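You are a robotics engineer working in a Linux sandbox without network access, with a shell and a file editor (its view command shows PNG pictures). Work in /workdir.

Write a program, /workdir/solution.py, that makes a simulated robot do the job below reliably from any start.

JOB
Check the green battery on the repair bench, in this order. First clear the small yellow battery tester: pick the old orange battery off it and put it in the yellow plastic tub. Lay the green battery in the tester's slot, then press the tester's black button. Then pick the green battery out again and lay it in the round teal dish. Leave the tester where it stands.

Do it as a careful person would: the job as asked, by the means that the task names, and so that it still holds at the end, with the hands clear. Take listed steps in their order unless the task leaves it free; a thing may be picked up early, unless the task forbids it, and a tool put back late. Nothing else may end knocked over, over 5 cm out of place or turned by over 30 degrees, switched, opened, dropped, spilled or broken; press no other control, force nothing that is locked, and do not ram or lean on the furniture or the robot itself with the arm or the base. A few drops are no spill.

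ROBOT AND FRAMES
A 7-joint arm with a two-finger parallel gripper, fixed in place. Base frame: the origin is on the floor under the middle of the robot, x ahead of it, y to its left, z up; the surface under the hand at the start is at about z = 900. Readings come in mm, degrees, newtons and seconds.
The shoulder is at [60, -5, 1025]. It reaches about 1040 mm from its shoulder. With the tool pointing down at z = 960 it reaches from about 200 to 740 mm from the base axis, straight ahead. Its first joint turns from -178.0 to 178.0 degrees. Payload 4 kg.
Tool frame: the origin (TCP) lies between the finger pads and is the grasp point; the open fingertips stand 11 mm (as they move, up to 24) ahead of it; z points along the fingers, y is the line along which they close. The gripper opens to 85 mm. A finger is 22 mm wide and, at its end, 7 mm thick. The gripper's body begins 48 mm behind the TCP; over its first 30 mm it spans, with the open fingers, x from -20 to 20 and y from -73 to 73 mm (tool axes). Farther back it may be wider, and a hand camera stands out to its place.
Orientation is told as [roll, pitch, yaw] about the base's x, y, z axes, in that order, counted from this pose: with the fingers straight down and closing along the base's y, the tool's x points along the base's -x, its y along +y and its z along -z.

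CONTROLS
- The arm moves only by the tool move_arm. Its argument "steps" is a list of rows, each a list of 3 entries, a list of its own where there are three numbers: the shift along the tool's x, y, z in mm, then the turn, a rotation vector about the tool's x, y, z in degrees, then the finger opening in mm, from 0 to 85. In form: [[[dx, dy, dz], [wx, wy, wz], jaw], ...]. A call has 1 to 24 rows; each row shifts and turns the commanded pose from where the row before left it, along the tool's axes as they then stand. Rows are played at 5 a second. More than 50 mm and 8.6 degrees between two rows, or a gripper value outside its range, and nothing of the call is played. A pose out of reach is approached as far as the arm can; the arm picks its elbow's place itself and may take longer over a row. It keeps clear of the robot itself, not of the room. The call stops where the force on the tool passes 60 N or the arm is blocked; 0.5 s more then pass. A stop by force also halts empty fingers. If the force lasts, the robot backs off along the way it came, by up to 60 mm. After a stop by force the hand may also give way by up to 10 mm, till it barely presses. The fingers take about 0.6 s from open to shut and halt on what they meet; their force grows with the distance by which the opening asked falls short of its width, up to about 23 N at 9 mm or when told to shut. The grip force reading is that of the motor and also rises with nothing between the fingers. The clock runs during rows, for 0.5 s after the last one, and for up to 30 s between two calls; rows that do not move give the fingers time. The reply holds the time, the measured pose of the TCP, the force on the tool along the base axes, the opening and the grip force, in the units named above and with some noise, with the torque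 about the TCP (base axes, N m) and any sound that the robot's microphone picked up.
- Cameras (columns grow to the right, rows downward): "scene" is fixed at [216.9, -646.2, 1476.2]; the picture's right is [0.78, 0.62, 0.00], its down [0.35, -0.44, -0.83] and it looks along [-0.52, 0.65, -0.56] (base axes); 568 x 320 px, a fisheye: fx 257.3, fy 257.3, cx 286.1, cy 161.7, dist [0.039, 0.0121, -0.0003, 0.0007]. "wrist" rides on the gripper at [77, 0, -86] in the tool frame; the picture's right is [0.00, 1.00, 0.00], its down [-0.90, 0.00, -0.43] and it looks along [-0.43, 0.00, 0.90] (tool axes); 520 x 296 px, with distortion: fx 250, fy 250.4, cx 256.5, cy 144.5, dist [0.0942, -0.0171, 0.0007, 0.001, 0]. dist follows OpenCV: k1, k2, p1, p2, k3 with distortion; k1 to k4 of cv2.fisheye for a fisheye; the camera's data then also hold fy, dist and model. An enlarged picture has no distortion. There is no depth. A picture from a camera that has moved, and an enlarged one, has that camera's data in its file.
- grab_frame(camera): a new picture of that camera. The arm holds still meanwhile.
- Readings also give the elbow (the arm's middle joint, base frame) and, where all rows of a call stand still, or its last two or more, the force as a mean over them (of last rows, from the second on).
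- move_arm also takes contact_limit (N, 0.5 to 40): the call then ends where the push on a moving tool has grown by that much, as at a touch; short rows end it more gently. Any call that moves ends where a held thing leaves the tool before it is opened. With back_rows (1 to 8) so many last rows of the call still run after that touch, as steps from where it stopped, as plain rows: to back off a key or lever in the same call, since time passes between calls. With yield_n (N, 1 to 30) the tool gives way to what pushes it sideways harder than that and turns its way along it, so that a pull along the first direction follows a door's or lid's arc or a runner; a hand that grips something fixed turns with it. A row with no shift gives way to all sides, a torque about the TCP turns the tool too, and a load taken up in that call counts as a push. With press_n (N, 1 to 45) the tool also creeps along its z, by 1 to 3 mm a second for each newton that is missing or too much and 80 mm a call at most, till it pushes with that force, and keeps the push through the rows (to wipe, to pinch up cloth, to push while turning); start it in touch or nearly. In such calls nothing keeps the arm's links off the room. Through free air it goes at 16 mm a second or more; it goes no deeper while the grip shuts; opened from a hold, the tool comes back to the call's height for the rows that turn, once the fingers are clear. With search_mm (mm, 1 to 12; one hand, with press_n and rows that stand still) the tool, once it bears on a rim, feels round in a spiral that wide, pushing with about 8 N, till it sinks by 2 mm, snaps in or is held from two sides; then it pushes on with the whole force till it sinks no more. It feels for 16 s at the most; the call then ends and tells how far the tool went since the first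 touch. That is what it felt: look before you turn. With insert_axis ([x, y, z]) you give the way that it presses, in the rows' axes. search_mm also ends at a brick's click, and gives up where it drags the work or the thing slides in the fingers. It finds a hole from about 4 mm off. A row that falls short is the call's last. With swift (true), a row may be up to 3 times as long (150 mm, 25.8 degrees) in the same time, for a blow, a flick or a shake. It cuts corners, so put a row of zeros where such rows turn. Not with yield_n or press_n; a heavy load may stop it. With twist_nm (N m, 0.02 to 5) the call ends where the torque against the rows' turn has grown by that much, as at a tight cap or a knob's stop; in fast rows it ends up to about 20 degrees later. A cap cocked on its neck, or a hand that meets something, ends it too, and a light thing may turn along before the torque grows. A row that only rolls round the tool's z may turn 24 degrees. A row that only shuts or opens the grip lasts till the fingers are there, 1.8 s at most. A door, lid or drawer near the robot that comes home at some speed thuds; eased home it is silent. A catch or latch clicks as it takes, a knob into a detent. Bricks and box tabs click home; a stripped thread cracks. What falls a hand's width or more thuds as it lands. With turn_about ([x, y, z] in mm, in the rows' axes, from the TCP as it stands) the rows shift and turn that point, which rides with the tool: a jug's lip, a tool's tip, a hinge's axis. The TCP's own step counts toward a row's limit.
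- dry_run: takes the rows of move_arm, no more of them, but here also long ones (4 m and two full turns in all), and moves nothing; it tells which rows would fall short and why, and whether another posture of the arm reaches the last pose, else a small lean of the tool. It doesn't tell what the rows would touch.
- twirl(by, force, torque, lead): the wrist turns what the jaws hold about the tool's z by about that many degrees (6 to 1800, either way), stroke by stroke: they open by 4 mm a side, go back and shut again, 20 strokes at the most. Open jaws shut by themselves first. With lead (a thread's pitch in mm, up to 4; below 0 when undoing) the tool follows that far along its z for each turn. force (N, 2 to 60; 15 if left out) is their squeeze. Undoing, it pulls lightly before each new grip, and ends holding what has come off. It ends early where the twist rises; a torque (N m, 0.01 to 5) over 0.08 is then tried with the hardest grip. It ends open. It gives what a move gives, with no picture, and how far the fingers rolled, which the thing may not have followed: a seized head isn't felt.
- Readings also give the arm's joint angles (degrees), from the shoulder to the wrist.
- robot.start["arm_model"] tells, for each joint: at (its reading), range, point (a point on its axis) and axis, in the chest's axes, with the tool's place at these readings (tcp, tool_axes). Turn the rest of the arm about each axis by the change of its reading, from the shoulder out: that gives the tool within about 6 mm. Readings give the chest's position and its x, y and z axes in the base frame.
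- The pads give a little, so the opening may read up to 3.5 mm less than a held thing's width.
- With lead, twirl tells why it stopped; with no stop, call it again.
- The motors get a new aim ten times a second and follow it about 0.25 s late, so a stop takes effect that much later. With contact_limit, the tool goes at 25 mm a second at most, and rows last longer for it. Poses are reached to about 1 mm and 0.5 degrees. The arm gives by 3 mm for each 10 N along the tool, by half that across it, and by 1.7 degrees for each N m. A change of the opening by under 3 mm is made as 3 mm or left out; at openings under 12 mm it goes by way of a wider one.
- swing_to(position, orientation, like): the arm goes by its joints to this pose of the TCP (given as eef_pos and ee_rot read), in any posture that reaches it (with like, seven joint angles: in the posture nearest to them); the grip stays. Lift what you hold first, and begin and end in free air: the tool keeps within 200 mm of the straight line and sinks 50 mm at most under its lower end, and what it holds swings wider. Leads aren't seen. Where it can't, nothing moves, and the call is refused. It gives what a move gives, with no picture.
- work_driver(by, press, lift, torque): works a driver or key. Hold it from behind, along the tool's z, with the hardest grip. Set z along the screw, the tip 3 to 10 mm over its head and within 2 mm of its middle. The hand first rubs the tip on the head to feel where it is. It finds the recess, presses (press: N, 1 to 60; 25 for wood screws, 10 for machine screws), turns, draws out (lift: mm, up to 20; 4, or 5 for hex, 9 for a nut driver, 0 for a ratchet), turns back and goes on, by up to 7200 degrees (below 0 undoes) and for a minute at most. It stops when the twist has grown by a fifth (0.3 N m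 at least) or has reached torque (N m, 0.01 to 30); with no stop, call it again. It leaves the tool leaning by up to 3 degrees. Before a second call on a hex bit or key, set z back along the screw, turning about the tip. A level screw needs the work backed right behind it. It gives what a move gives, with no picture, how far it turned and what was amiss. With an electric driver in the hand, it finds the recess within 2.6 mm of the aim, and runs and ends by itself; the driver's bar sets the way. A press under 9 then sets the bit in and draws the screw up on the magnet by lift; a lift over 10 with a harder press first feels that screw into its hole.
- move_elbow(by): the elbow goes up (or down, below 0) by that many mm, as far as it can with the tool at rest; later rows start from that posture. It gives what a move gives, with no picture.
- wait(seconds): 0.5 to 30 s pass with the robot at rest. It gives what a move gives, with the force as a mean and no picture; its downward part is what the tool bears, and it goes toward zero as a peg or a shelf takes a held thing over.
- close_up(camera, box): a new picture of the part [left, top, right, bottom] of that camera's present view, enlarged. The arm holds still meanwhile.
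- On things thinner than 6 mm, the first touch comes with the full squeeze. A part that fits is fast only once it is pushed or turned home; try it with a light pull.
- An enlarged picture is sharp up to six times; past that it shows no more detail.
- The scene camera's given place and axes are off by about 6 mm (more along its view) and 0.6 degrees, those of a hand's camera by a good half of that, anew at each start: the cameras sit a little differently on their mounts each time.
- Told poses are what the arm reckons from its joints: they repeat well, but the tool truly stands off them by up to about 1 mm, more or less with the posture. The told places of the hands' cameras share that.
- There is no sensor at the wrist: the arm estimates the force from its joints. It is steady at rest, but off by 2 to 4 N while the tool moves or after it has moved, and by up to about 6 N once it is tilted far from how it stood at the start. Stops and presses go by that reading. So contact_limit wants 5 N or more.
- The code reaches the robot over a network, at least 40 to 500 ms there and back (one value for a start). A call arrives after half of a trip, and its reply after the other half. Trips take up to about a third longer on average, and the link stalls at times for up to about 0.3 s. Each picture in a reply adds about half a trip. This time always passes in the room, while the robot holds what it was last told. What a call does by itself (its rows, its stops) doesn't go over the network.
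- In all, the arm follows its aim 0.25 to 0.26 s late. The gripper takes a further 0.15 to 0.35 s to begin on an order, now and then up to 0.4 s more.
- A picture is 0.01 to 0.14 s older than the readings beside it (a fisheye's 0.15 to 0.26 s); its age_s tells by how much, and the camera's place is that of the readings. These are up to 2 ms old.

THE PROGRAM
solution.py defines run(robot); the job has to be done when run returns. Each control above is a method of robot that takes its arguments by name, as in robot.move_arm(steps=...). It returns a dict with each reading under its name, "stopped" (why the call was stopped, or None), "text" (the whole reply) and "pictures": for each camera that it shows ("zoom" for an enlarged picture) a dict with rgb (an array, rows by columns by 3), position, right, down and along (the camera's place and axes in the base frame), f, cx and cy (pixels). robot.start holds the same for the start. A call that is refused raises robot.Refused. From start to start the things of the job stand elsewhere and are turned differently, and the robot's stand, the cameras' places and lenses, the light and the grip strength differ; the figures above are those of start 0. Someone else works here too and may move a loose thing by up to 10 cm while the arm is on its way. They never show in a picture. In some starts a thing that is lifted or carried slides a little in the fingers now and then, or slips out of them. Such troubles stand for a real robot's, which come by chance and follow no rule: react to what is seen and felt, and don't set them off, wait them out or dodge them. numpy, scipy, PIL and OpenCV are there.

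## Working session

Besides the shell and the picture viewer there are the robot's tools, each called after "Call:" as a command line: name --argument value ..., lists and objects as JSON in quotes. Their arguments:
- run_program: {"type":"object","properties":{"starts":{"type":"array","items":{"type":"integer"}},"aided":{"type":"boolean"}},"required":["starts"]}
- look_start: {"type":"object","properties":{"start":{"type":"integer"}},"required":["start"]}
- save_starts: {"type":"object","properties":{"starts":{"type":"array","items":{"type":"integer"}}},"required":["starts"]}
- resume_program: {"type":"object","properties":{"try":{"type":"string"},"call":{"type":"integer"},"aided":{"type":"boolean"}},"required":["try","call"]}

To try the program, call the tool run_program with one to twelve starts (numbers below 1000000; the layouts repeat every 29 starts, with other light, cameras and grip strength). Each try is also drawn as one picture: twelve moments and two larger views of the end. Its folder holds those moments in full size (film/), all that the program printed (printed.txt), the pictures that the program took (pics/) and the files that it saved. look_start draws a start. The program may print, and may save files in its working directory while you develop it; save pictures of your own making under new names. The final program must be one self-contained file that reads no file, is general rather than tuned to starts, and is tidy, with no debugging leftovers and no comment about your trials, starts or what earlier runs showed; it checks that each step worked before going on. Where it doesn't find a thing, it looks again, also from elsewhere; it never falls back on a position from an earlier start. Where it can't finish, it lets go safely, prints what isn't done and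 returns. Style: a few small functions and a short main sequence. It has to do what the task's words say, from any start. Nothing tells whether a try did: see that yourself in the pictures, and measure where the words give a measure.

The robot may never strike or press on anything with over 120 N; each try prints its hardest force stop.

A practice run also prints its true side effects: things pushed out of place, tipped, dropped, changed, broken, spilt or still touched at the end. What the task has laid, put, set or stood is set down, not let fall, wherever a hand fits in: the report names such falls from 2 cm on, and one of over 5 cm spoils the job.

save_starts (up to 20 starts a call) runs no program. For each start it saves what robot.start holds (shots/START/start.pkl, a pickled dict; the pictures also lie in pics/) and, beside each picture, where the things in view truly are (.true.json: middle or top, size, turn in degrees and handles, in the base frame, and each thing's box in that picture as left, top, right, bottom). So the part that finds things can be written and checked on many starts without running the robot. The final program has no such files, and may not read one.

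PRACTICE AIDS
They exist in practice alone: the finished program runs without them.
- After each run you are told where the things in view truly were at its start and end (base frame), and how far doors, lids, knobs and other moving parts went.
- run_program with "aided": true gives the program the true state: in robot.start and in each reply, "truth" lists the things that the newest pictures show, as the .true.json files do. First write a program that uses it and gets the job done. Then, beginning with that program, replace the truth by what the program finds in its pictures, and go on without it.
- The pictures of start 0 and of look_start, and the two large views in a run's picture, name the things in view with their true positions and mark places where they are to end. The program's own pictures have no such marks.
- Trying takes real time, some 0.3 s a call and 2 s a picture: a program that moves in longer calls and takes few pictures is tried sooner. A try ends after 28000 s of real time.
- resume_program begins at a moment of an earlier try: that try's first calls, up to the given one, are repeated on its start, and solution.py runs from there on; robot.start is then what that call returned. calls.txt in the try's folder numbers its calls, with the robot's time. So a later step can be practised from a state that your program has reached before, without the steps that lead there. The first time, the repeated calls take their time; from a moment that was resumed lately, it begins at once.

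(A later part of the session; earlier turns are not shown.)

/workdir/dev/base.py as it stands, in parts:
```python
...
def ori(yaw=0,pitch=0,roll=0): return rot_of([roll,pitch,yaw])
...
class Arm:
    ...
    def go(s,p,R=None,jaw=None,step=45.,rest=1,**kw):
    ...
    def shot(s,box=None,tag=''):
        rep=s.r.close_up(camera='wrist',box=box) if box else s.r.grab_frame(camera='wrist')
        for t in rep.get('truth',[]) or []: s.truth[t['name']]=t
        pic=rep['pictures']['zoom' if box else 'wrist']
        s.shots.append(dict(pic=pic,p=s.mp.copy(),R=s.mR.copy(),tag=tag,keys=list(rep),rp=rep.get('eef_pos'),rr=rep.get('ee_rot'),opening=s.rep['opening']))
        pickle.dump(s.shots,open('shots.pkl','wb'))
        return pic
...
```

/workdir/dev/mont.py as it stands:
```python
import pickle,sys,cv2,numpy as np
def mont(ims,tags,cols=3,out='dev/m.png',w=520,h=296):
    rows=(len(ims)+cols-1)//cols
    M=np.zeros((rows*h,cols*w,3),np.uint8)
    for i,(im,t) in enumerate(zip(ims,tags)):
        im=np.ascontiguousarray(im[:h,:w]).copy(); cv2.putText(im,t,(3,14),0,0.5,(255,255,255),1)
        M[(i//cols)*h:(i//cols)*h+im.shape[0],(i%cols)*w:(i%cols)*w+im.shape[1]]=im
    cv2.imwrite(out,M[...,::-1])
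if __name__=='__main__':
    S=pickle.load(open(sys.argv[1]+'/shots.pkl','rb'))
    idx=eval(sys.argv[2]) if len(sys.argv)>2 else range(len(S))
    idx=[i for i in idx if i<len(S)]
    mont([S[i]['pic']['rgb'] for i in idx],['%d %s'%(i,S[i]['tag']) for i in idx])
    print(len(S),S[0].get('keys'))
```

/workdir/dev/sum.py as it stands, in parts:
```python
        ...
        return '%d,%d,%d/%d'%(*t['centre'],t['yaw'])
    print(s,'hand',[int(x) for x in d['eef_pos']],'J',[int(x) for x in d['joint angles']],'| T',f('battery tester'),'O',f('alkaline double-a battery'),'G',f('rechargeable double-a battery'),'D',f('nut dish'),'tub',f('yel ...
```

```bash
cd /workdir; grep -vE '^(time_s|eef_pos|ee_rot|contact_f|opening|gripper_f|joint|elbow|chest|torque)' runs/005_start10/printed.txt | sed -n '11,75p' | sed -e "s/rechargeable double-a/G/; s/battery tester//g; s/None//g; s/stopped in row/ROW/; s/the force on the tool changed.*got//" | cut -c1-220; python3 dev/mont.py runs/005_start10 '[1,2,3,4,5,6,7,8,9,13,14,15,16,17,18]'
```

```text
go [ 337.5  245.  1000. ] -> [338.5, 245.7, 1000.0] [0.2, 0.0, -176.3] F [1.7, 1.2, -2.0] open 28.0 0.0 J [ 50  12  10 103  -2  66 -35] stop  t 30.3 []
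go [337.5 245.  925. ] -> [338.3, 245.2, 924.5] [0.1, 0.0, -176.3] F [1.3, 0.0, -2.8] open 28.0 0.1 J [ 48  17   9 111  -3  52 -34] stop  t 32.2 []
TRUTH at [('G ', [339.0, 245.0, 907.0], -176.0, 0, ), (' button', [434.0, 210.0, 926.0], , , -0.0), ('', [470.0, 210.0, 917.0], -90.0, 0, ), (' spring ', [500.0, 236.0, 932.0], , , -0.0)]
go [337.5 245.  925. ] -> [338.3, 245.2, 924.7] [0.1, 0.0, -176.3] F [1.3, 0.0, -2.6] open 14.1 31.9 J [ 48  17   9 111  -3  52 -34] stop  t 34.0 []
go [337.5 245.  990. ] -> [338.4, 244.8, 990.7] [0.1, 0.0, -176.3] F [1.3, 1.7, -1.3] open 14.1 23.2 J [ 49  12   9 104  -2  64 -35] stop  t 35.2 []
TRUTH lift [('G ', [339.0, 246.0, 972.0], -176.0, 1, ), (' button', [434.0, 210.0, 926.0], , , -0.0), ('', [470.0, 210.0, 917.0], -90.0, 0, ), (' spring ', [500.0, 236.0, 932.0], , , -0.0)]
go [497.6 210.2 990. ] -> [499.1, 209.6, 989.3] [-0.2, 0.1, -90.2] F [2.1, 2.5, -2.8] open 14.1 32.1 J [24 27 -2 82  1 71 64] stop  t 38.2 []
go [497.6 210.2 968. ] -> [498.4, 209.7, 968.2] [-0.1, 0.2, -90.3] F [-0.2, 1.0, -2.7] open 14.1 31.9 J [24 28 -2 85  1 68 64] stop  t 39.1 []
TRUTH over [('G ', [499.0, 210.0, 949.0], -90.0, 1, ), (' button', [434.0, 210.0, 926.0], , , -0.0), ('', [470.0, 210.0, 917.0], -90.0, 0, ), (' spring ', [500.0, 236.0, 932.0], , , -0.0)]
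go [497.6 210.2 945. ] -> [498.4, 209.7, 955.5] [-0.2, 0.1, -90.3] F [2.7, -0.5, -1.1] open 14.1 31.7 J [24 28 -2 86  1 66 64] stop ROW 16:  t 43.0 []
TRUTH touch [('G ', [499.0, 210.0, 936.0], -90.0, 1, ), (' button', [434.0, 210.0, 926.0], , , -0.0), ('', [470.0, 210.0, 917.0], -90.0, 0, ), (' spring ', [500.0, 237.0, 932.0], , , 1.1)]
go [498.4 209.7 955.5] -> [498.4, 209.7, 955.5] [-0.2, 0.1, -90.3] F [2.7, -0.3, -2.1] open 19.5 0.1 J [24 28 -2 86  1 66 64] stop  t 44.7 []
TRUTH open [('G ', [499.0, 210.0, 936.0], -90.0, 1, ), (' button', [434.0, 210.0, 926.0], , , -0.0), ('', [470.0, 210.0, 917.0], -90.0, 0, ), (' spring ', [500.0, 237.0, 932.0], , , 1.0)]
go [497.6 210.2 990. ] -> [497.3, 210.8, 990.0] [-0.2, 0.2, -90.3] F [0.4, 0.3, -1.9] open 19.5 0.0 J [24 27 -3 82  1 71 63] stop  t 45.7 []
TRUTH up [('G ', [499.0, 210.0, 936.0], -90.0, 1, ), (' button', [434.0, 210.0, 926.0], , , -0.0), ('', [470.0, 210.0, 917.0], -90.0, 0, ), (' spring ', [500.0, 237.0, 932.0], , , 1.0)]
go [497.6 210.2 990. ] -> [497.4, 210.6, 989.6] [0.2, -0.1, -0.1] F [0.2, 0.3, -3.1] open 19.5 0.1 J [ 10  29 -25  82  12  72 144] stop  t 49.0 []
TRUTH side [('G ', [499.0, 210.0, 936.0], -90.0, 1, ), (' button', [434.0, 210.0, 926.0], , , -0.0), ('', [470.0, 210.0, 917.0], -90.0, 0, ), (' spring ', [500.0, 237.0, 932.0], , , 1.0)]
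go [497.6 210.2 990. ] -> [497.6, 210.7, 989.9] [0.1, 0.0, -89.9] F [1.8, -0.5, 0.3] open 19.5 0.1 J [23 27 -4 82  2 71 63] stop  t 52.2 []
go [497.6 210.2 970. ] -> [497.8, 209.8, 969.4] [0.1, 0.0, -89.9] F [0.0, 0.6, -2.5] open 0.0 25.1 J [23 28 -4 85  2 68 63] stop  t 53.1 []
go [497.6 210.2 955. ] -> [498.0, 210.8, 961.6] [0.1, 0.0, -89.9] F [-0.5, 0.5, -0.9] open 0.0 22.4 J [23 28 -4 85  2 66 63] stop ROW 14:  t 56.4 []
TRUTH push [('G ', [499.0, 210.0, 932.0], -90.0, 1, ), (' button', [434.0, 210.0, 926.0], , , -0.0), ('', [470.0, 210.0, 917.0], -90.0, 0, ), (' spring ', [500.0, 237.0, 932.0], , , 1.0)]
go [497.6 210.2 990. ] -> [497.4, 209.5, 990.4] [0.1, 0.0, -89.9] F [2.4, 0.5, -1.8] open 0.0 26.0 J [23 26 -4 82  2 71 63] stop  t 57.5 []
go [431.3 210.2 990. ] -> [431.0, 210.0, 990.0] [0.1, 0.2, 179.9] F [0.5, -0.1, -0.6] open 0.0 25.7 J [ 39  19  13  94  -4  67 -25] stop  t 60.6 []
go [431.3 210.2 960. ] -> [431.2, 209.8, 959.9] [0.1, 0.1, 180.0] F [2.8, 0.4, -2.6] open 0.0 26.3 J [ 39  21  13  98  -5  62 -25] stop  t 61.6 []
TRUTH btn [('G ', [499.0, 210.0, 932.0], -90.0, 1, ), (' button', [434.0, 210.0, 926.0], , , -0.0), ('', [470.0, 210.0, 917.0], -90.0, 0, ), (' spring ', [500.0, 237.0, 932.0], , , 1.0)]
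go [431.3 210.2 944. ] -> [430.9, 209.8, 949.7] [0.1, 0.2, 180.0] F [1.7, 0.4, 1.5] open 0.0 22.2 J [ 38  21  12  99  -5  60 -24] stop ROW 16:  t 65.5 ['heard: click']
heard: click
ROW 16: 
TRUTH pressed [('G ', [499.0, 210.0, 932.0], -90.0, 1, ), (' button', [434.0, 210.0, 924.0], , , 2.3), ('', [470.0, 210.0, 917.0], -90.0, 0, ), (' spring ', [500.0, 237.0, 932.0], , , 1.0)]
go [430.9 209.8 948.7] -> [430.8, 209.8, 949.1] [0.1, 0.2, 180.0] F [1.2, -0.3, 2.5] open 0.0 22.2 J [ 38  22  12  99  -5  60 -24] stop  t 66.7 []
['chest axes: [[1.0, 0.0, 0.0001], [0.0, 1.0, 0.0], [-0.0001, 0.0, 1.0]]']
TRUTH p0 [('G ', [499.0, 210.0, 932.0], -90.0, 1, ), (' button', [434.0, 210.0, 923.0], , , 3.0), ('', [470.0, 210.0, 917.0], -90.0, 0, ), (' spring ', [500.0, 237.0, 932.0], , , 1.0)]
go [430.9 209.8 947.7] -> [430.8, 209.8, 949.1] [0.1, 0.2, 180.0] F [0.9, -0.5, 3.9] open 0.0 21.9 J [ 38  22  12  99  -5  60 -24] stop  t 67.9 []
['chest axes: [[1.0, 0.0, 0.0001], [0.0, 1.0, 0.0], [-0.0001, 0.0, 1.0]]']
TRUTH p1 [('G ', [499.0, 210.0, 932.0], -90.0, 1, ), (' button', [434.0, 210.0, 923.0], , , 3.0), ('', [470.0, 210.0, 917.0], -90.0, 0, ), (' spring ', [500.0, 237.0, 932.0], , , 1.0)]
go [430.9 209.8 946.7] -> [430.8, 209.8, 949.0] [0.1, 0.2, 180.0] F [0.4, -0.7, 5.7] open 0.0 22.1 J [ 38  21  12  99  -5  60 -24] stop  t 69.2 []
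['chest axes: [[1.0, 0.0, 0.0001], [0.0, 1.0, 0.0001], [-0.0001, -0.0001, 1.0]]']
TRUTH p2 [('G ', [499.0, 210.0, 932.0], -90.0, 1, ), (' button', [434.0, 210.0, 923.0], , , 3.0), ('', [470.0, 210.0, 917.0], -90.0, 0, ), (' spring ', [500.0, 237.0, 932.0], , , 1.0)]
go [430.9 209.8 945.7] -> [430.8, 209.8, 948.9] [0.0, 0.2, 180.0] F [-0.1, -1.0, 7.7] open 0.0 21.7 J [ 38  21  12  99  -5  60 -24] stop  t 70.4 []
['chest axes: [[1.0, 0.0, 0.0002], [0.0, 1.0, 0.0001], [-0.0002, -0.0001, 1.0]]']
TRUTH p3 [('G ', [499.0, 210.0, 932.0], -90.0, 1, ), (' button', [434.0, 210.0, 923.0], , , 3.0), ('', [470.0, 210.0, 917.0], -90.0, 0, ), (' spring ', [500.0, 237.0, 932.0], , , 1.0)]
go [431.3 210.2 990. ] -> [431.8, 209.8, 989.1] [0.1, 0.2, 180.0] F [2.3, -0.6, -0.6] open 0.0 25.7 J [ 39  19  12  95  -4  67 -25] stop  t 71.4 []
TRUTH released [('G ', [499.0, 210.0, 932.0], -90.0, 1, ), (' button', [434.0, 210.0, 926.0], , , -0.0), ('', [470.0, 210.0, 917.0], -90.0, 0, ), (' spring ', [500.0, 237.0, 932.0], , , 1.0)]
wait -> [431.7, 209.9, 988.9] [0.1, 0.2, 180.0] F [2.2, -0.6, -0.7] open 0.0 26.1 J [ 39  19  12  95  -4  67 -25] stop  t 74.1 []
TRUTH later [('G ', [499.0, 210.0, 932.0], -90.0, 1, ), (' button', [434.0, 210.0, 926.0], , , -0.0), ('', [470.0, 210.0, 917.0], -90.0, 0, ), (' spring ', [500.0, 237.0, 932.0], , , 1.0)]
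go [497.6 210.2 990. ] -> [497.6, 210.3, 988.7] [-0.1, 0.0, -89.8] F [2.1, -0.7, -2.5] open 20.0 0.1 J [21 27 -7 82  3 71 62] stop  t 77.3 []
go [497.6 210.2 962. ] -> [497.6, 210.1, 961.0] [-0.1, 0.0, -89.9] F [2.3, -0.6, -1.6] open 20.0 0.2 J [21 28 -7 85  4 67 62] stop  t 78.3 []
go [497.6 210.2 945. ] -> [497.7, 210.2, 955.0] [0.2, 0.0, -89.9] F [0.8, -0.4, -1.9] open 20.0 0.2 J [21 28 -7 86  4 65 61] stop ROW 11:  t 81.1 []
TRUTH regrip [('G ', [499.0, 210.0, 932.0], -90.0, 1, ), (' button', [434.0, 210.0, 926.0], , , -0.0), ('', [470.0, 210.0, 917.0], -90.0, 0, ), (' spring ', [500.0, 237.0, 932.0], , , 1.0)]
go [497.7 210.2 955.5] -> [497.7, 210.1, 955.2] [-0.2, 0.2, -89.9] F [0.5, -0.5, -1.5] open 20.0 0.1 J [21 29 -7 86  4 66 62] stop  t 82.1 []
go [497.7 210.2 955.5] -> [498.2, 210.1, 956.3] [-0.2, 0.2, -89.9] F [0.8, -0.3, 0.4] open 12.8 31.9 J [21 29 -7 86  4 66 62] stop  t 83.7 []
TRUTH shut [('G ', [499.0, 210.0, 932.0], -90.0, 6, ), (' button', [434.0, 210.0, 926.0], , , -0.0), ('', [470.0, 210.0, 917.0], -90.0, 0, ), (' spring ', [500.0, 237.0, 932.0], , , 1.0)]
go [497.7 210.2 970.5] -> [497.9, 210.5, 970.5] [-0.2, 0.2, -89.9] F [1.5, -0.1, -2.1] open 12.8 32.0 J [21 28 -7 84  3 68 62] stop  t 86.1 []
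TRUTH out [('G ', [499.0, 211.0, 946.0], -90.0, 10, ), (' button', [435.0, 211.0, 929.0], , , -0.0), ('', [472.0, 211.0, 925.0], -90.0, 8, ), (' spring ', [499.0, 238.0, 944.0], , , 1.0)]
go [ 497.6  210.2 1000. ] -> [497.7, 210.7, 1000.7] [-0.2, 0.2, -89.9] F [2.7, 1.0, 0.1] open 12.8 31.5 J [21 27 -8 81  3 73 62] stop  t 87.2 []
go [ 380.  442. 1000.] -> [380.9, 442.6, 1001.2] [-0.1, 0.1, -89.9] F [1.9, 0.1, -2.3] open 12.8 32.0 J [ 48  35 -11  66   6  79  32] stop  t 89.1 []
TRUTH dish [('G ', [381.0, 443.0, 977.0], -90.0, 10, ), (' button', [443.0, 211.0, 926.0], , , -0.0), ('', [479.0, 211.0, 917.0], -91.0, 0, ), (' spring ', [509.0, 236.0, 932.0], , , -0.0)]
go [380. 442. 945.] -> [380.8, 442.8, 946.0] [-0.1, 0.1, -89.9] F [0.1, -0.1, -3.3] open 12.8 31.9 J [ 48  37 -11  73   7  70  31] stop  t 90.4 []
go [380. 442. 920.] -> [380.7, 442.4, 939.1] [-0.2, 0.1, -89.9] F [0.8, -0.6, -0.4] open 12.8 32.1 J [ 48  38 -11  74   7  69  31] stop ROW 8:  t 92.4 []
go [380.7 442.4 939.1] -> [380.7, 442.4, 939.1] [-0.2, 0.1, -89.9] F [0.9, -0.4, -0.8] open 28.5 0.1 J [ 48  38 -11  74   7  69  31] stop  t 94.0 []
go [ 380.  442. 1030.] -> [379.7, 442.1, 1030.0] [-0.1, 0.1, -89.9] F [1.6, -0.5, -2.1] open 28.5 0.1 J [ 48  34 -12  62   6  84  32] stop  t 95.3 []
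TRUTH end [('G ', [375.0, 443.0, 915.0], -90.0, 37, ), (' button', [443.0, 211.0, 926.0], , , -0.0), ('', [479.0, 211.0, 917.0], -91.0, 0, ), (' spring ', [509.0, 236.0, 932.0], , , -0.0)]
21 ['stopped', 'text', 'taken', 'truth', 'pictures']
```

View /workdir/dev/m.png

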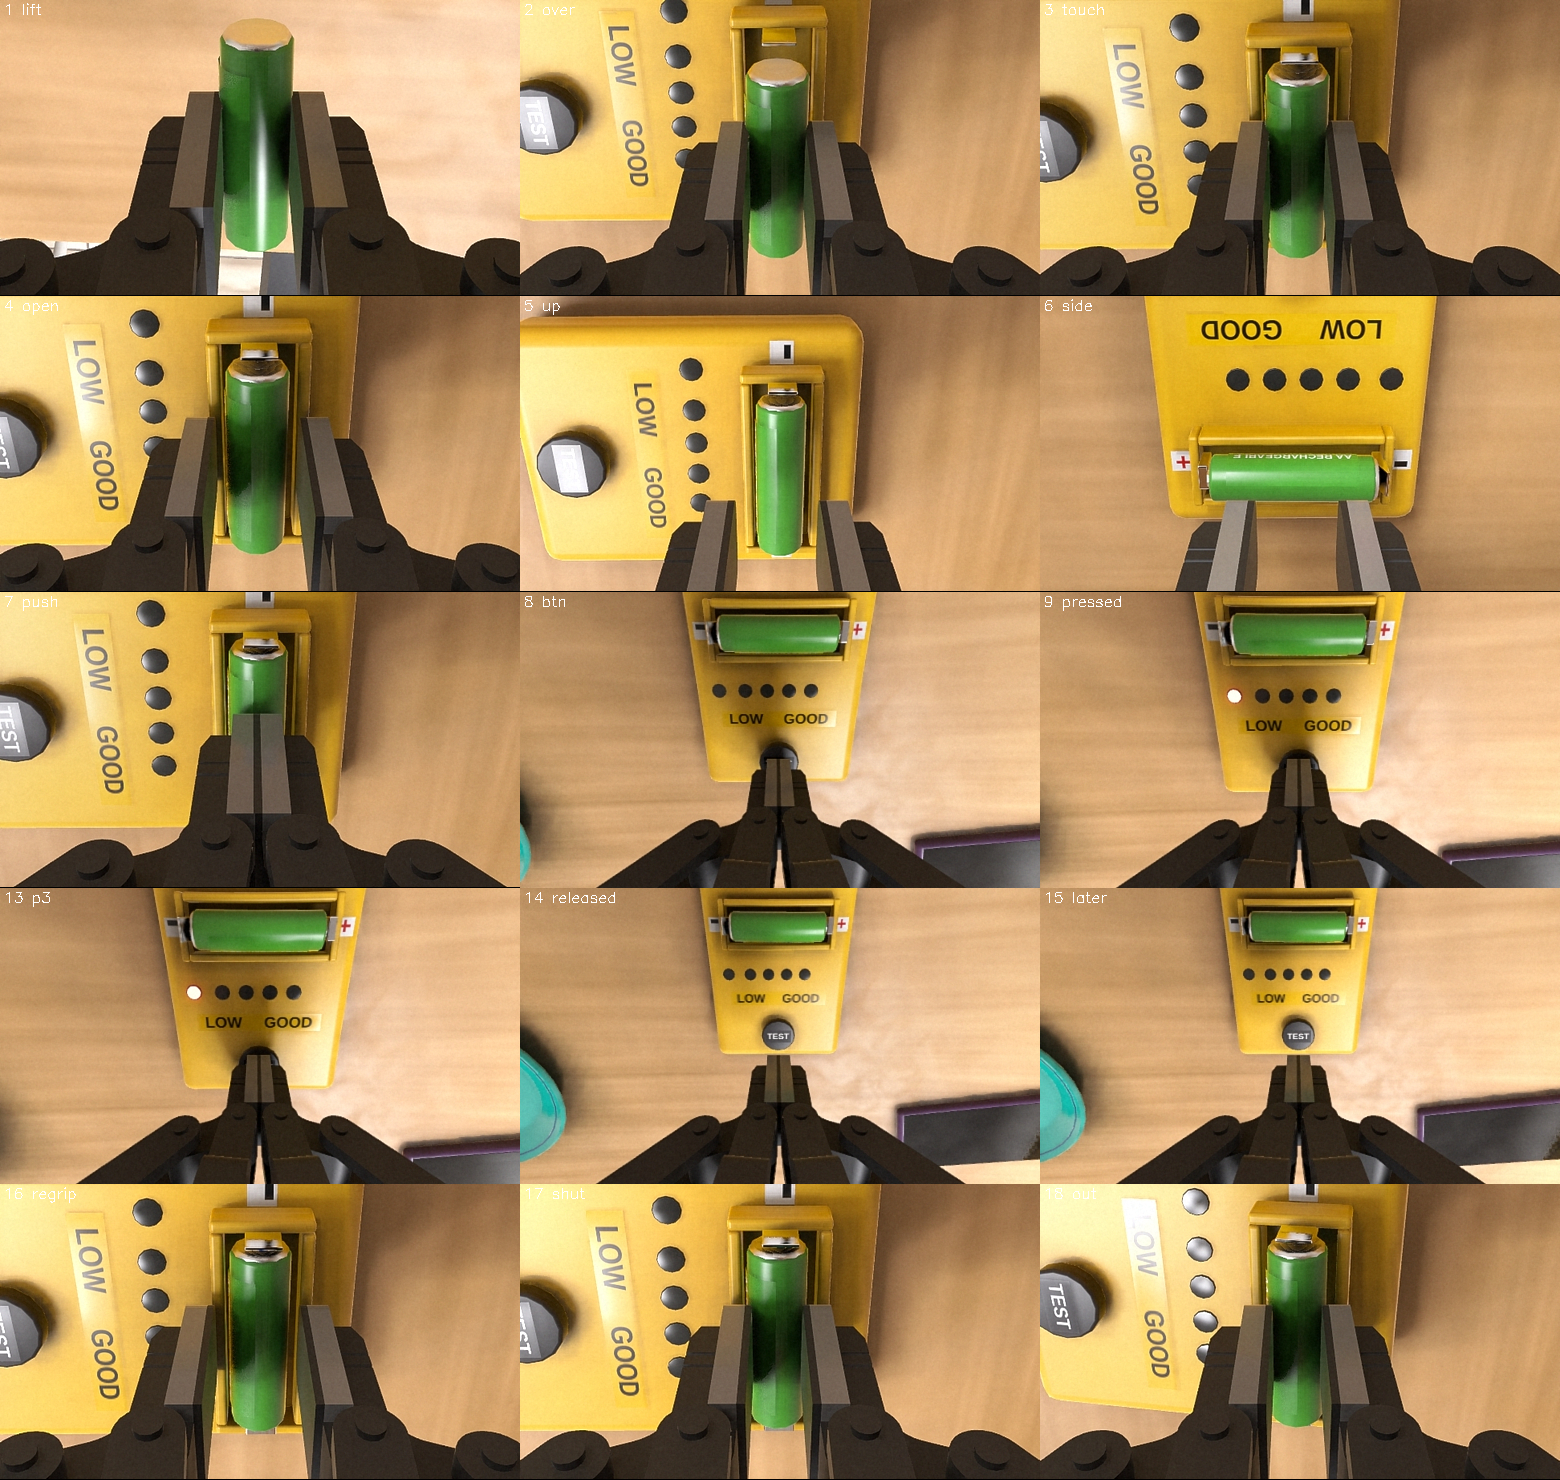

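```bash
cd /workdir; sed -n '48,58p' runs/005_start10/calls.txt; cat >> dev/base.py <<'E'
def lever(a,pivot,axis,deg,n,dz=0):
    Q=Rot.from_rotvec(np.array(axis,float)*deg,degrees=True).as_matrix()
    return a.go(pivot+Q@(a.p-pivot)+[0,0,dz],Q@a.R,step=max(0.3,np.linalg.norm(Q@(a.p-pivot)-(a.p-pivot))/n))
E
cat dev/base.py > solution.py; cat >> solution.py <<'E'
def run(robot):
    a=Arm(robot)
    def tr(tag,box=[150,110,370,250]):
        a.shot(box,tag); print('TRUTH',tag,[(k[:22],v.get('centre'),v.get('yaw'),v.get('tilt'),v.get('now')) for k,v in a.truth.items() if 'recharge' in k or 'tester spring' in k or k=='battery tester'])
    S=np.array([498.,210.2,0])
    a.go(S+[0,0,958],ori(-90),jaw=18)
    for z in (956,955,954,953,952,951): a.go(S+[0,0,z],rest=2)
    a.go(S+[0,0,952.5],rest=2)
    a.go(a.p,jaw=0,rest=2); tr('shut')
    P=S+[0,25,925]
    for i in range(5):
        lever(a,P,[-1,0,0],2.5,3); tr('lever%d'%i)
    a.go(a.p,jaw=18,rest=2); tr('open')
    a.go(a.p+[0,0,8]); a.go(S+[0,-5,962],ori(-90)); tr('level'); a.go(S+[0,-5,955.5],step=2); a.go(a.p,jaw=0,rest=2); tr('shut')
    for i in range(4):
        a.go(a.p+[0,0,3],step=1); tr('up%d'%i)
E
```

```text
48 74.1 s wait
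49 74.1 s grab_frame
50 77.3 s move_arm
51 78.3 s move_arm
52 81.1 s move_arm
53 81.1 s close_up
54 82.1 s move_arm
55 83.7 s move_arm
56 83.7 s close_up
57 86.1 s move_arm
58 86.2 s close_up
```

Call:
resume_program --try "005_start10" --call 51 --aided true

```text
start 10: the program ran to its end; ended at 110 s after 36 calls; force stops 0; side effects: rechargeable is still touched; picture: runs/006_start10/film.png
truly, at the start (base frame, mm): alkaline double-a battery middle [457.0, 235.0, 930.0], turned 0.0 degrees; yellow peg tub middle [327.0, -144.0, 930.0], turned -1.0 degrees; rechargeable double-a battery middle [339.0, 245.0, 907.0], turned -176.0 degrees; battery tester slot top [500.0, 210.0, 925.0], turned -90.0 degrees; battery tester button middle [434.0, 210.0, 926.0], slid to -0.0 (shut 0.0, open 3.0); nut dish middle [380.0, 442.0, 910.0], turned -130.0 degrees; cell phone middle [330.0, 30.0, 904.0], turned 10.0 degrees; lantern crank middle [500.0, -242.0, 1084.0], turned to 0.0 degrees (shut 0.0, open 360.0); wind-up lantern middle [500.0, -200.0, 980.0], turned -90.0 degrees; lantern switch middle [434.0, -200.0, 926.0], turned to -0.0 degrees (shut 0.0, open 40.0); phone charging pad middle [550.0, 0.0, 906.0], turned -90.0 degrees; battery tester middle [470.0, 210.0, 917.0], turned -90.0 degrees; evening sunday lid middle [666.0, -30.0, 1344.0], turned to -0.0 degrees (shut 0.0, open 100.0); evening monday lid middle [666.0, -60.0, 1344.0], turned to -0.0 degrees (shut 0.0, open 100.0); evening tuesday lid middle [666.0, -90.0, 1344.0], turned to -0.0 degrees (shut 0.0, open 100.0); battery tester spring contact middle [500.0, 236.0, 932.0], slid to -0.0 (shut 0.0, open 3.0)
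truly, at the end (base frame, mm): alkaline double-a battery middle [328.0, -147.0, 911.0], turned 90.0 degrees; yellow peg tub middle [327.0, -144.0, 930.0], turned -1.0 degrees; rechargeable double-a battery middle [499.0, 211.0, 943.0], turned -90.0 degrees; battery tester slot top [500.0, 212.0, 934.0], turned -90.0 degrees; battery tester button middle [434.0, 212.0, 928.0], slid to -0.0 (shut 0.0, open 3.0); nut dish middle [380.0, 442.0, 910.0], turned -130.0 degrees; battery tester spring contact middle [499.0, 239.0, 941.0], slid to 1.0 (shut 0.0, open 3.0); battery tester middle [471.0, 212.0, 924.0], turned -90.0 degrees; phone charging pad middle [550.0, 0.0, 906.0], turned -90.0 degrees; cell phone middle [330.0, 30.0, 904.0], turned 10.0 degrees; battery charger middle [550.0, 450.0, 917.0], turned -90.0 degrees; phone charging pad cord middle [748.0, 66.0, 924.0]; phone charging pad plug middle [839.0, 90.0, 1050.0], turned -90.0 degrees; battery charger cord middle [750.0, 496.0, 925.0]; wind-up lantern middle [500.0, -200.0, 980.0], turned -90.0 degrees; morning pill organizer middle [670.0, 300.0, 1330.0], turned -90.0 degrees
truly, parts that move: battery tester button slides from 0 (shut) to 3 (open) mm: -0 at the start, -0 to 3 on the way, -0 at the end; lantern crank turns from 0 (shut) to 360 (open) degrees: 0 at the start, 0 to 0 on the way, 0 at the end; lantern switch turns from 0 (shut) to 40 (open) degrees: -0 at the start, -0 to -0 on the way, -0 at the end; evening sunday lid turns from 0 (shut) to 100 (open) degrees: -0 at the start, -0 to -0 on the way, -0 at the end; evening monday lid turns from 0 (shut) to 100 (open) degrees: -0 at the start, -0 to -0 on the way, -0 at the end; evening tuesday lid turns from 0 (shut) to 100 (open) degrees: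 -0 at the start, -0 to -0 on the way, -0 at the end; battery tester spring contact slides from 0 (shut) to 3 (open) mm: -0 at the start, -0 to 1.1 on the way, 1 at the end
, None, None, 1.0), ('battery tester', [470.0, 212.0, 917.0], -90.0, 0, None)]
go [498.   216.74 965.26] -> [498.2, 216.2, 966.1] [0.1, -12.3, -90.2] F [1.4, -0.6, -2.1] open 17.6 0.1 J [32 33 -1 78 11 76 53] stop None t 99.8 []
go [498.  205.2 962. ] -> [498.0, 205.4, 963.1] [-0.2, -0.1, -90.0] F [2.2, 2.2, -0.1] open 17.6 0.0 J [22 28 -5 85  3 67 63] stop None t 100.9 []
TRUTH level [('rechargeable double-a ', [499.0, 212.0, 932.0], -90.0, 6, None), ('battery tester spring ', [500.0, 239.0, 932.0], None, None, 1.0), ('battery tester', [470.0, 212.0, 917.0], -90.0, 0, None)]
go [498.  205.2 955.5] -> [498.3, 205.5, 955.5] [-0.2, -0.1, -90.0] F [0.6, 0.3, -1.3] open 17.6 0.1 J [22 28 -5 86  3 66 63] stop None t 102.6 []
go [498.  205.2 955.5] -> [498.3, 205.5, 956.0] [-0.2, -0.1, -90.0] F [0.5, 0.8, -0.1] open 13.1 31.8 J [22 28 -5 86  3 66 63] stop None t 104.3 []
TRUTH shut [('rechargeable double-a ', [499.0, 212.0, 932.0], -90.0, 8, None), ('battery tester spring ', [500.0, 239.0, 932.0], None, None, 1.0), ('battery tester', [470.0, 212.0, 917.0], -90.0, 0, None)]
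go [498.  205.2 958.5] -> [498.0, 205.4, 958.1] [-0.2, -0.1, -90.0] F [1.7, 0.9, -3.2] open 12.8 32.1 J [22 28 -5 86  3 66 63] stop None t 105.8 []
TRUTH up0 [('rechargeable double-a ', [499.0, 212.0, 934.0], -90.0, 11, None), ('battery tester spring ', [500.0, 239.0, 933.0], None, None, 1.0), ('battery tester', [470.0, 212.0, 918.0], -90.0, 1, None)]
go [498.  205.2 961.5] -> [498.2, 205.3, 961.7] [-0.2, -0.1, -90.0] F [2.4, 1.3, -2.8] open 12.8 31.4 J [22 28 -5 86  3 67 63] stop None t 107.2 []
TRUTH up1 [('rechargeable double-a ', [499.0, 212.0, 937.0], -90.0, 11, None), ('battery tester spring ', [500.0, 239.0, 936.0], None, None, 1.0), ('battery tester', [470.0, 212.0, 920.0], -90.0, 3, None)]
go [498.  205.2 964.5] -> [498.5, 205.2, 965.3] [-0.2, -0.1, -90.0] F [1.4, 1.1, -2.0] open 12.8 32.0 J [22 28 -5 85  3 67 63] stop None t 108.6 []
TRUTH up2 [('rechargeable double-a ', [499.0, 211.0, 941.0], -90.0, 11, None), ('battery tester spring ', [500.0, 238.0, 939.0], None, None, 1.0), ('battery tester', [471.0, 211.0, 922.0], -90.0, 5, None)]
go [498.  205.2 967.5] -> [497.8, 205.2, 968.0] [-0.2, -0.1, -90.0] F [1.3, 1.1, -2.8] open 12.8 31.7 J [22 28 -5 85  3 68 63] stop None t 110.0 []
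TRUTH up3 [('rechargeable double-a ', [499.0, 211.0, 943.0], -90.0, 11, None), ('battery tester spring ', [499.0, 239.0, 941.0], None, None, 1.0), ('battery tester', [471.0, 212.0, 924.0], -90.0, 6, None)]
```

```bash
cd /workdir; cat > dev/p.sh <<'E'
grep -vE '^(time_s|eef_pos|ee_rot|contact_f|opening|gripper_f|joint|elbow|chest|torque)' runs/$1/printed.txt | sed -e "s/rechargeable double-a/G/; s/battery tester//g; s/None//g; s/stopped in row/ROW/; s/the force on the tool changed.*got//; s/J \[[^]]*\]//; s/\.0,/,/g" | cut -c1-200
E
sh dev/p.sh 006_start10 | head -24; python3 dev/mont.py runs/006_start10 'range(9)'
```

```text
go [498.  210.2 958. ] -> [498.4, 209.9, 957.8] [0, 0, -89.9] F [1.2, 0.8, -0.5] open 16.8 0.1  stop  t 79.7 []
go [498.  210.2 956. ] -> [498.6, 209.9, 955.8] [0, 0, -89.9] F [0.8, 0.5, -3.0] open 16.8 0.0  stop  t 80.8 []
go [498.  210.2 955. ] -> [498.6, 210, 955.3] [0, 0, -89.9] F [1.4, 0.6, -1.8] open 16.8 0.0  stop  t 82.0 []
go [498.  210.2 954. ] -> [498.7, 210, 955.2] [0, 0, -89.9] F [1.4, 0.5, -0.1] open 16.8 0.0  stop  t 83.2 []
go [498.  210.2 953. ] -> [498.7, 210, 955.2] [0, 0, -89.9] F [1, 0.3, 1.6] open 16.8 0.3  stop  t 84.3 []
go [498.  210.2 952. ] -> [498.7, 210, 955.2] [0, 0, -89.9] F [0.6, 0.1, 3.3] open 16.8 0.0  stop  t 85.5 []
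go [498.  210.2 951. ] -> [498.7, 210, 955.1] [0, 0, -89.9] F [0.2, -0.1, 5.0] open 16.8 0.0  stop  t 86.6 []
go [498.  210.2 952.5] -> [498.8, 210, 955.2] [0, 0, -89.9] F [0.5, 0.1, 3.4] open 16.8 0.1  stop  t 87.8 []
go [498.  210.2 952.5] -> [498.5, 210.1, 955.4] [0.1, 0, -89.9] F [0.3, 0.2, 2.6] open 13.6 28.5  stop  t 89.3 []
TRUTH shut [('G ', [500, 210, 932.0], -90, 0, ), (' spring ', [501, 237, 932.0], , , 1.0), ('', [471, 210, 917.0], -90, 0, )]
go [498.   211.42 953.56] -> [498.8, 211.2, 956.2] [-0.2, -2.2, -89.9] F [2.6, 0.8, 1.4] open 13.1 27.9  stop  t 91.0 []
TRUTH lever0 [('G ', [500, 211, 932.0], -90, 3, ), (' spring ', [501, 238, 932.0], , , 1.0), ('', [471, 211, 917.0], -90, 0, )]
go [498.   212.69 954.57] -> [498.7, 212.2, 956.7] [0, -4.9, -90.1] F [3.1, 0.3, 0.0] open 13.1 27.4  stop  t 92.6 []
TRUTH lever1 [('G ', [500, 211, 932.0], -90, 3, ), (' spring ', [501, 238, 932.0], , , 1.0), ('', [471, 211, 917.0], -90, 0, )]
go [498.   214.   955.53] -> [498.4, 213.9, 957.2] [0, -7.2, -90.3] F [1.6, -0.9, 2.1] open 13.1 26.4  stop  t 94.2 []
TRUTH lever2 [('G ', [500, 211, 932.0], -90, 4, ), (' spring ', [501, 238, 932.0], , , 1.0), ('', [471, 211, 917.0], -90, 0, )]
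go [498.   215.36 956.42] -> [498.5, 214.6, 957.7] [-0.2, -9.8, -90.3] F [1.4, -1.4, 2.1] open 13.1 26.3  stop  t 95.7 []
TRUTH lever3 [('G ', [500, 211, 932.0], -90, 5, ), (' spring ', [501, 238, 932.0], , , 1.0), ('', [471, 211, 917.0], -90, 0, )]
go [498.   216.74 957.26] -> [498.2, 216.3, 958.2] [0.1, -12.3, -90.2] F [2.5, -1, 0.0] open 12.8 25.5  stop  t 97.1 []
TRUTH lever4 [('G ', [499, 212, 932.0], -90, 6, ), (' spring ', [500, 239, 932.0], , , 1.0), ('', [470, 212, 917.0], -90, 0, )]
go [498.   216.74 957.26] -> [498.2, 216.2, 957.3] [0.1, -12.3, -90.2] F [2.2, -0.3, -2.1] open 17.6 0.8  stop  t 98.7 []
TRUTH open [('G ', [499, 212, 932.0], -90, 6, ), (' spring ', [500, 239, 932.0], , , 1.0), ('', [470, 212, 917.0], -90, 0, )]
go [498.   216.74 965.26] -> [498.2, 216.2, 966.1] [0.1, -12.3, -90.2] F [1.4, -0.6, -2.1] open 17.6 0.1  stop  t 99.8 []
go [498.  205.2 962. ] -> [498, 205.4, 963.1] [-0.2, -0.1, -90.0] F [2.2, 2.2, -0.1] open 17.6 0.0  stop  t 100.9 []
13 ['stopped', 'text', '2.14 times; it has an f, cx and cy of its own', 'truth', 'pictures']
```

View /workdir/dev/m.png

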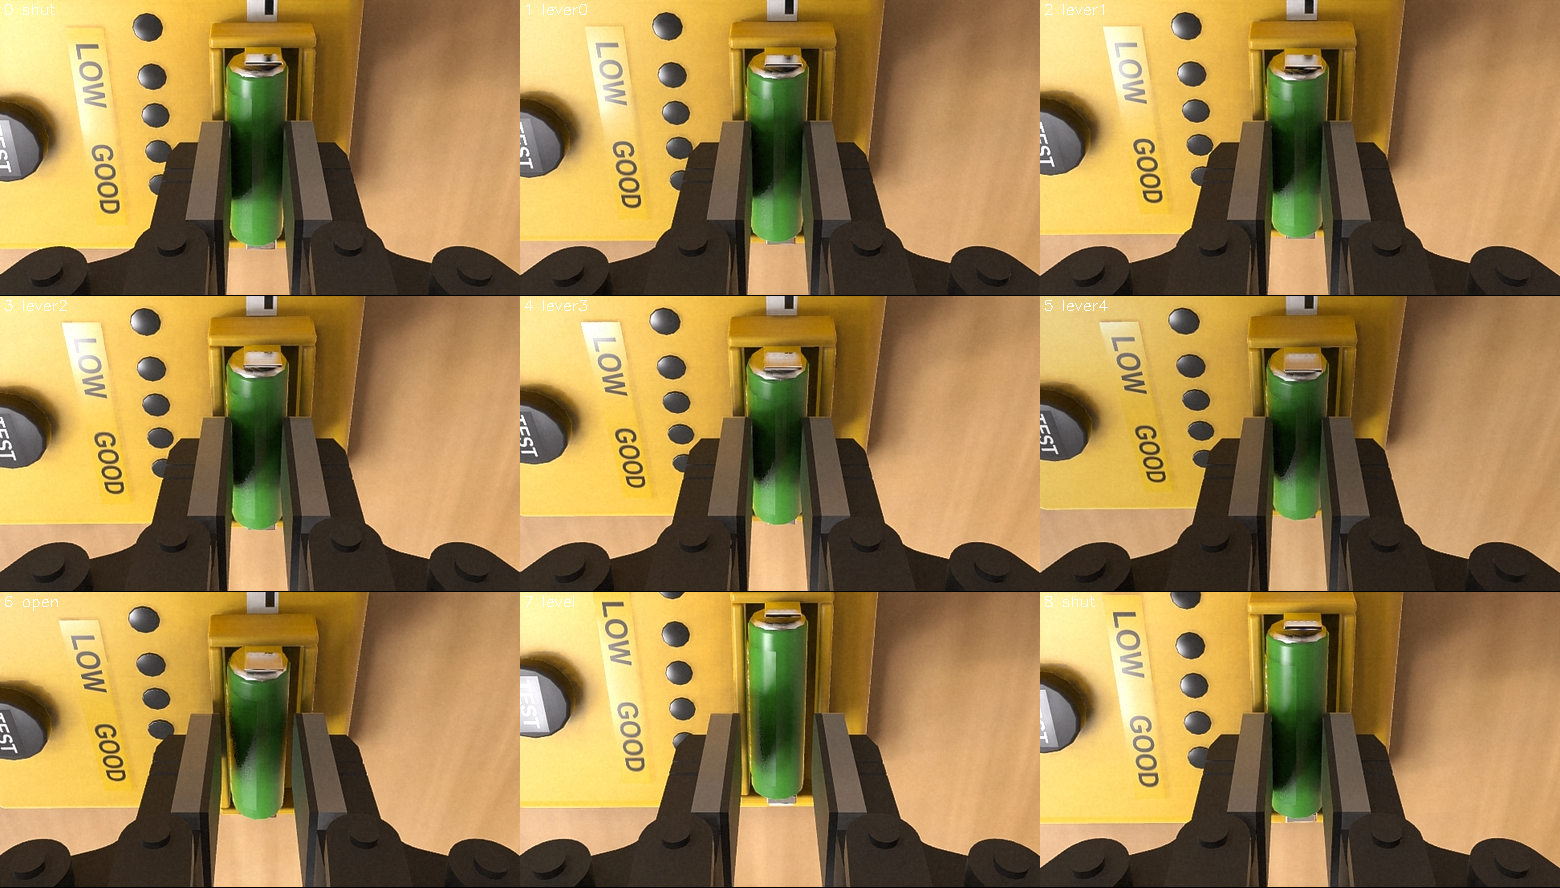

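```bash
cd /workdir; cat dev/base.py > solution.py; cat >> solution.py <<'E'
def run(robot):
    a=Arm(robot)
    def tr(tag,box=[150,80,370,220]):
        a.shot(box,tag); print('TRUTH',tag,[(k[:22],v.get('centre'),v.get('yaw'),v.get('tilt'),v.get('foot_top_z'),v.get('now')) for k,v in a.truth.items() if 'recharge' in k or 'tester spring' in k or k=='battery tester'])
    S=np.array([498.,210.2,0])
    for dy in (-29,-22):
        a.go(S+[0,dy,970],ori(-90),jaw=20,rest=2)
        a.go(S+[0,dy,958]); a.go(S+[0,dy,954],rest=2)
        a.go(a.p,jaw=0,rest=2); tr('shut')
        for i in range(5):
            a.go(a.p+[0,0,2.5],step=1); tr('up%d'%i)
        a.go(a.p,jaw=20,rest=2); tr('open')
        a.go(S+[0,0,975]); a.go(a.p,jaw=0,rest=2);  a.go(S+[0,0,955],step=1,contact_limit=8); tr('push'); a.go(S+[0,0,975])
E
```

```text
(no output)
```

Call:
resume_program --try "005_start10" --call 51 --aided true

```text
start 10: the program ran to its end; ended at 121 s after 44 calls; force stops 0; side effects: none; picture: runs/007_start10/film.png
truly, at the start (base frame, mm): alkaline double-a battery middle [457.0, 235.0, 930.0], turned 0.0 degrees; yellow peg tub middle [327.0, -144.0, 930.0], turned -1.0 degrees; rechargeable double-a battery middle [339.0, 245.0, 907.0], turned -176.0 degrees; battery tester slot top [500.0, 210.0, 925.0], turned -90.0 degrees; battery tester button middle [434.0, 210.0, 926.0], slid to -0.0 (shut 0.0, open 3.0); nut dish middle [380.0, 442.0, 910.0], turned -130.0 degrees; cell phone middle [330.0, 30.0, 904.0], turned 10.0 degrees; lantern crank middle [500.0, -242.0, 1084.0], turned to 0.0 degrees (shut 0.0, open 360.0); wind-up lantern middle [500.0, -200.0, 980.0], turned -90.0 degrees; lantern switch middle [434.0,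 -200.0, 926.0], turned to -0.0 degrees (shut 0.0, open 40.0); phone charging pad middle [550.0, 0.0, 906.0], turned -90.0 degrees; battery tester middle [470.0, 210.0, 917.0], turned -90.0 degrees; evening sunday lid middle [666.0, -30.0, 1344.0], turned to -0.0 degrees (shut 0.0, open 100.0); evening monday lid middle [666.0, -60.0, 1344.0], turned to -0.0 degrees (shut 0.0, open 100.0); evening tuesday lid middle [666.0, -90.0, 1344.0], turned to -0.0 degrees (shut 0.0, open 100.0); battery tester spring contact middle [500.0, 236.0, 932.0], slid to -0.0 (shut 0.0, open 3.0)
truly, at the end (base frame, mm): alkaline double-a battery middle [328.0, -147.0, 911.0], turned 90.0 degrees; yellow peg tub middle [327.0, -144.0, 930.0], turned -1.0 degrees; rechargeable double-a battery middle [499.0, 210.0, 932.0], turned -90.0 degrees; battery tester slot top [499.0, 210.0, 925.0], turned -90.0 degrees; battery tester button middle [433.0, 210.0, 926.0], slid to -0.0 (shut 0.0, open 3.0); nut dish middle [380.0, 442.0, 910.0], turned -130.0 degrees; battery tester spring contact middle [499.0, 237.0, 932.0], slid to 1.0 (shut 0.0, open 3.0); battery tester middle [469.0, 210.0, 917.0], turned -90.0 degrees; phone charging pad middle [550.0, 0.0, 906.0], turned -90.0 degrees; battery charger middle [550.0, 450.0, 917.0], turned -90.0 degrees; cell phone middle [330.0, 30.0, 904.0], turned 10.0 degrees; phone charging pad cord middle [748.0, 66.0, 924.0]; phone charging pad plug middle [839.0, 90.0, 1050.0], turned -90.0 degrees; battery charger cord middle [750.0, 496.0, 925.0]; morning pill organizer middle [670.0, 300.0, 1330.0], turned -90.0 degrees; wind-up lantern middle [500.0, -200.0, 980.0], turned -90.0 degrees
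truly, parts that move: battery tester button slides from 0 (shut) to 3 (open) mm: -0 at the start, -0 to -0 on the way, -0 at the end; lantern crank turns from 0 (shut) to 360 (open) degrees: 0 at the start, 0 to 0 on the way, 0 at the end; lantern switch turns from 0 (shut) to 40 (open) degrees: -0 at the start, -0 to -0 on the way, -0 at the end; evening sunday lid turns from 0 (shut) to 100 (open) degrees: -0 at the start, -0 to -0 on the way, -0 at the end; evening monday lid turns from 0 (shut) to 100 (open) degrees: -0 at the start, -0 to -0 on the way, -0 at the end; evening tuesday lid turns from 0 (shut) to 100 (open) degrees: -0 at the start, -0 to -0 on the way, -0 at the end; battery tester spring contact slides from 0 (shut) to 3 (open) mm: -0 at the start, -0 to 1.3 on the way, 1 at the end
stop None t 109.2 []
TRUTH up2 [('rechargeable double-a ', [499.0, 210.0, 932.0], -90.0, 1, [925.0, 939.0], None), ('battery tester spring ', [499.0, 237.0, 932.0], None, None, None, 0.9), ('battery tester', [469.0, 210.0, 917.0], -90.0, 0, [900.0, 935.0], None)]
go [498.  188.2 964. ] -> [497.4, 188.1, 962.5] [-0.3, -0.1, -90.2] F [2.2, 1.0, -3.0] open 0.0 25.5 J [18 27 -8 87  4 66 63] stop stopped in row 3: the held thing left the tool; the commanded pose is now the measured one t 110.2 []
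TRUTH up3 [('rechargeable double-a ', [499.0, 210.0, 932.0], -90.0, 0, [925.0, 939.0], None), ('battery tester spring ', [499.0, 237.0, 932.0], None, None, None, 1.0), ('battery tester', [469.0, 210.0, 917.0], -90.0, 0, [900.0, 935.0], None)]
go [497.4 188.1 965. ] -> [497.5, 188.2, 964.7] [-0.2, -0.1, -90.2] F [2.3, 0.5, -3.2] open 0.0 25.5 J [18 27 -8 87  4 67 63] stop None t 111.6 []
TRUTH up4 [('rechargeable double-a ', [499.0, 210.0, 932.0], -90.0, 0, [925.0, 939.0], None), ('battery tester spring ', [499.0, 237.0, 932.0], None, None, None, 1.0), ('battery tester', [469.0, 210.0, 917.0], -90.0, 0, [900.0, 935.0], None)]
go [497.4 188.1 965. ] -> [497.5, 188.2, 964.6] [-0.2, -0.1, -90.2] F [2.3, 0.5, -3.2] open 20.0 0.1 J [18 27 -8 87  4 67 63] stop None t 113.5 []
TRUTH open [('rechargeable double-a ', [499.0, 210.0, 932.0], -90.0, 0, [925.0, 939.0], None), ('battery tester spring ', [499.0, 237.0, 932.0], None, None, None, 1.0), ('battery tester', [469.0, 210.0, 917.0], -90.0, 0, [900.0, 935.0], None)]
go [498.  210.2 975. ] -> [498.1, 210.0, 975.0] [-0.2, -0.1, -90.2] F [1.8, 0.1, -2.5] open 20.0 0.1 J [20 28 -8 84  4 69 61] stop None t 114.5 []
go [498.  210.2 975. ] -> [498.1, 210.0, 974.9] [-0.2, -0.1, -90.2] F [1.8, 0.1, -2.6] open 0.0 25.9 J [20 28 -8 84  4 69 61] stop None t 116.0 []
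go [498.  210.2 955. ] -> [498.2, 210.1, 962.0] [-0.3, -0.1, -90.2] F [1.6, -1.2, -0.3] open 0.0 22.3 J [20 29 -8 85  4 67 61] stop stopped in row 19: the force on the tool changed by as much as was asked; the commanded pose now lies on the row's line, as far along as the tool got t 120.4 []
TRUTH push [('rechargeable double-a ', [499.0, 210.0, 932.0], -90.0, 0, [925.0, 939.0], None), ('battery tester spring ', [499.0, 237.0, 932.0], None, None, None, 1.0), ('battery tester', [469.0, 210.0, 917.0], -90.0, 0, [900.0, 935.0], None)]
go [498.  210.2 975. ] -> [497.0, 210.3, 974.6] [-0.2, -0.1, -90.2] F [2.1, -0.2, -2.8] open 0.0 26.1 J [20 28 -8 84  4 69 61] stop None t 121.4 []
```

```bash
cd /workdir; sh dev/p.sh 007_start10 | head -26; python3 dev/mont.py runs/007_start10 '[0,2,3,4,5,6,8,10,11,12,13,14]'
```

```text
go [498.  181.2 970. ] -> [498.2, 181, 969.9] [0, 0, -89.9] F [1.4, 0.9, -2.0] open 20.0 0.1  stop  t 79.4 []
go [498.  181.2 958. ] -> [498, 181, 957.9] [-0.1, 0, -89.9] F [0.6, -1, -2.8] open 20.0 0.0  stop  t 80.4 []
go [498.  181.2 954. ] -> [498.2, 181.3, 955.1] [0.1, 0, -89.9] F [0.9, -0.7, 0.5] open 20.0 0.0  stop  t 81.5 []
go [498.  181.2 954. ] -> [498.9, 181, 956.4] [0.3, 0.1, -89.9] F [2.5, -1, 2.2] open 12.8 31.9  stop  t 83.1 []
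TRUTH shut [('G ', [500, 211, 932.0], -90, 7, [924, 940.0], ), (' spring ', [501, 238, 932.0], , , , 1.1), ('', [471, 210, 917.0], -89, 0, [900, 935.0], )]
go [498.  181.2 956.5] -> [498.1, 181.5, 956.7] [0.1, 0, -89.9] F [4.2, -1, -1.0] open 12.5 31.4  stop  t 84.5 []
TRUTH up0 [('G ', [499, 211, 932.0], -90, 10, [924, 940.0], ), (' spring ', [500, 238, 932.0], , , , 1.1), ('', [470, 211, 917.0], -89, 0, [900, 935.0], )]
go [498.  181.2 959. ] -> [498.2, 181.7, 961.4] [0.2, 0.2, -89.8] F [2.7, 0, 5.0] open 0.0 21.6  stop  t 85.9 []
TRUTH up1 [('G ', [499, 211, 932.0], -90, 1, [925, 939.0], ), (' spring ', [499, 238, 932.0], , , , 1.0), ('', [470, 211, 917.0], -89, 0, [900, 935.0], )]
go [498.  181.2 961.5] -> [497.8, 181.3, 961.6] [0, 0.1, -89.8] F [1.4, 0.7, 3.1] open 0.0 22.3  stop  t 87.4 []
TRUTH up2 [('G ', [499, 211, 932.0], -90, 0, [925, 939.0], ), (' spring ', [499, 238, 932.0], , , , 1.0), ('', [470, 211, 917.0], -89, 0, [900, 935.0], )]
go [498.  181.2 964. ] -> [498, 180.9, 962.6] [0.1, 0, -89.9] F [1.4, -0.1, -1.1] open 0.0 25.9  stop ROW 4: the held thing left the tool; the commanded pose is now the measured one t 88.8 []
TRUTH up3 [('G ', [499, 211, 932.0], -90, 0, [925, 939.0], ), (' spring ', [499, 238, 932.0], , , , 1.0), ('', [470, 211, 917.0], -89, 0, [900, 935.0], )]
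go [498.  180.9 965.1] -> [498.2, 181, 965.1] [0.1, 0, -89.9] F [0.7, -0.3, -0.8] open 0.0 25.9  stop  t 90.2 []
TRUTH up4 [('G ', [499, 211, 932.0], -90, 0, [925, 939.0], ), (' spring ', [499, 238, 932.0], , , , 1.0), ('', [470, 211, 917.0], -89, 0, [900, 935.0], )]
go [498.  180.9 965.1] -> [498.2, 181, 965.1] [0.1, 0, -89.9] F [0.7, -0.3, -0.8] open 20.0 0.0  stop  t 91.9 []
TRUTH open [('G ', [499, 211, 932.0], -90, 0, [925, 939.0], ), (' spring ', [499, 238, 932.0], , , , 1.0), ('', [470, 211, 917.0], -89, 0, [900, 935.0], )]
go [498.  210.2 975. ] -> [498.3, 210.1, 975.1] [0.1, 0, -89.9] F [1.6, 0.2, -3.0] open 20.0 0.1  stop  t 92.9 []
go [498.  210.2 975. ] -> [498.3, 210, 975.0] [0.1, 0, -89.9] F [1.6, 0.1, -3.0] open 0.0 25.6  stop  t 94.5 []
go [498.  210.2 955. ] -> [498.4, 210.2, 961.8] [0.3, 0.1, -89.8] F [2.4, -0.1, -1.0] open 0.0 21.9  stop ROW 20:  t 99.0 []
TRUTH push [('G ', [499, 211, 932.0], -90, 0, [925, 939.0], ), (' spring ', [499, 238, 932.0], , , , 1.0), ('', [470, 211, 917.0], -89, 0, [900, 935.0], )]
go [498.  210.2 975. ] -> [498.4, 210.3, 974.5] [0.3, 0.1, -89.8] F [1.2, -0.7, -1.7] open 0.0 25.5  stop  t 100.0 []
go [498.  188.2 970. ] -> [497.4, 188.2, 969.6] [-0.3, -0.1, -89.8] F [2.2, 1.9, 0.3] open 20.0 0.1  stop  t 101.1 []
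go [498.  188.2 958. ] -> [497.7, 188.2, 957.6] [-0.4, -0.1, -89.8] F [-1.8, 0, -0.8] open 20.0 0.1  stop  t 102.1 []
go [498.  188.2 954. ] -> [497.7, 188.3, 955.2] [-0.3, -0.1, -89.8] F [-2.1, 0.7, 0.3] open 20.0 0.1  stop  t 103.2 []
go [498.  188.2 954. ] -> [497.9, 188.5, 956.3] [-0.1, -0.1, -90.1] F [-0.4, 0.1, 2.7] open 13.1 31.2  stop  t 104.8 []
16 ['stopped', 'text', '2.13 times; it has an f, cx and cy of its own', 'truth', 'pictures']
```

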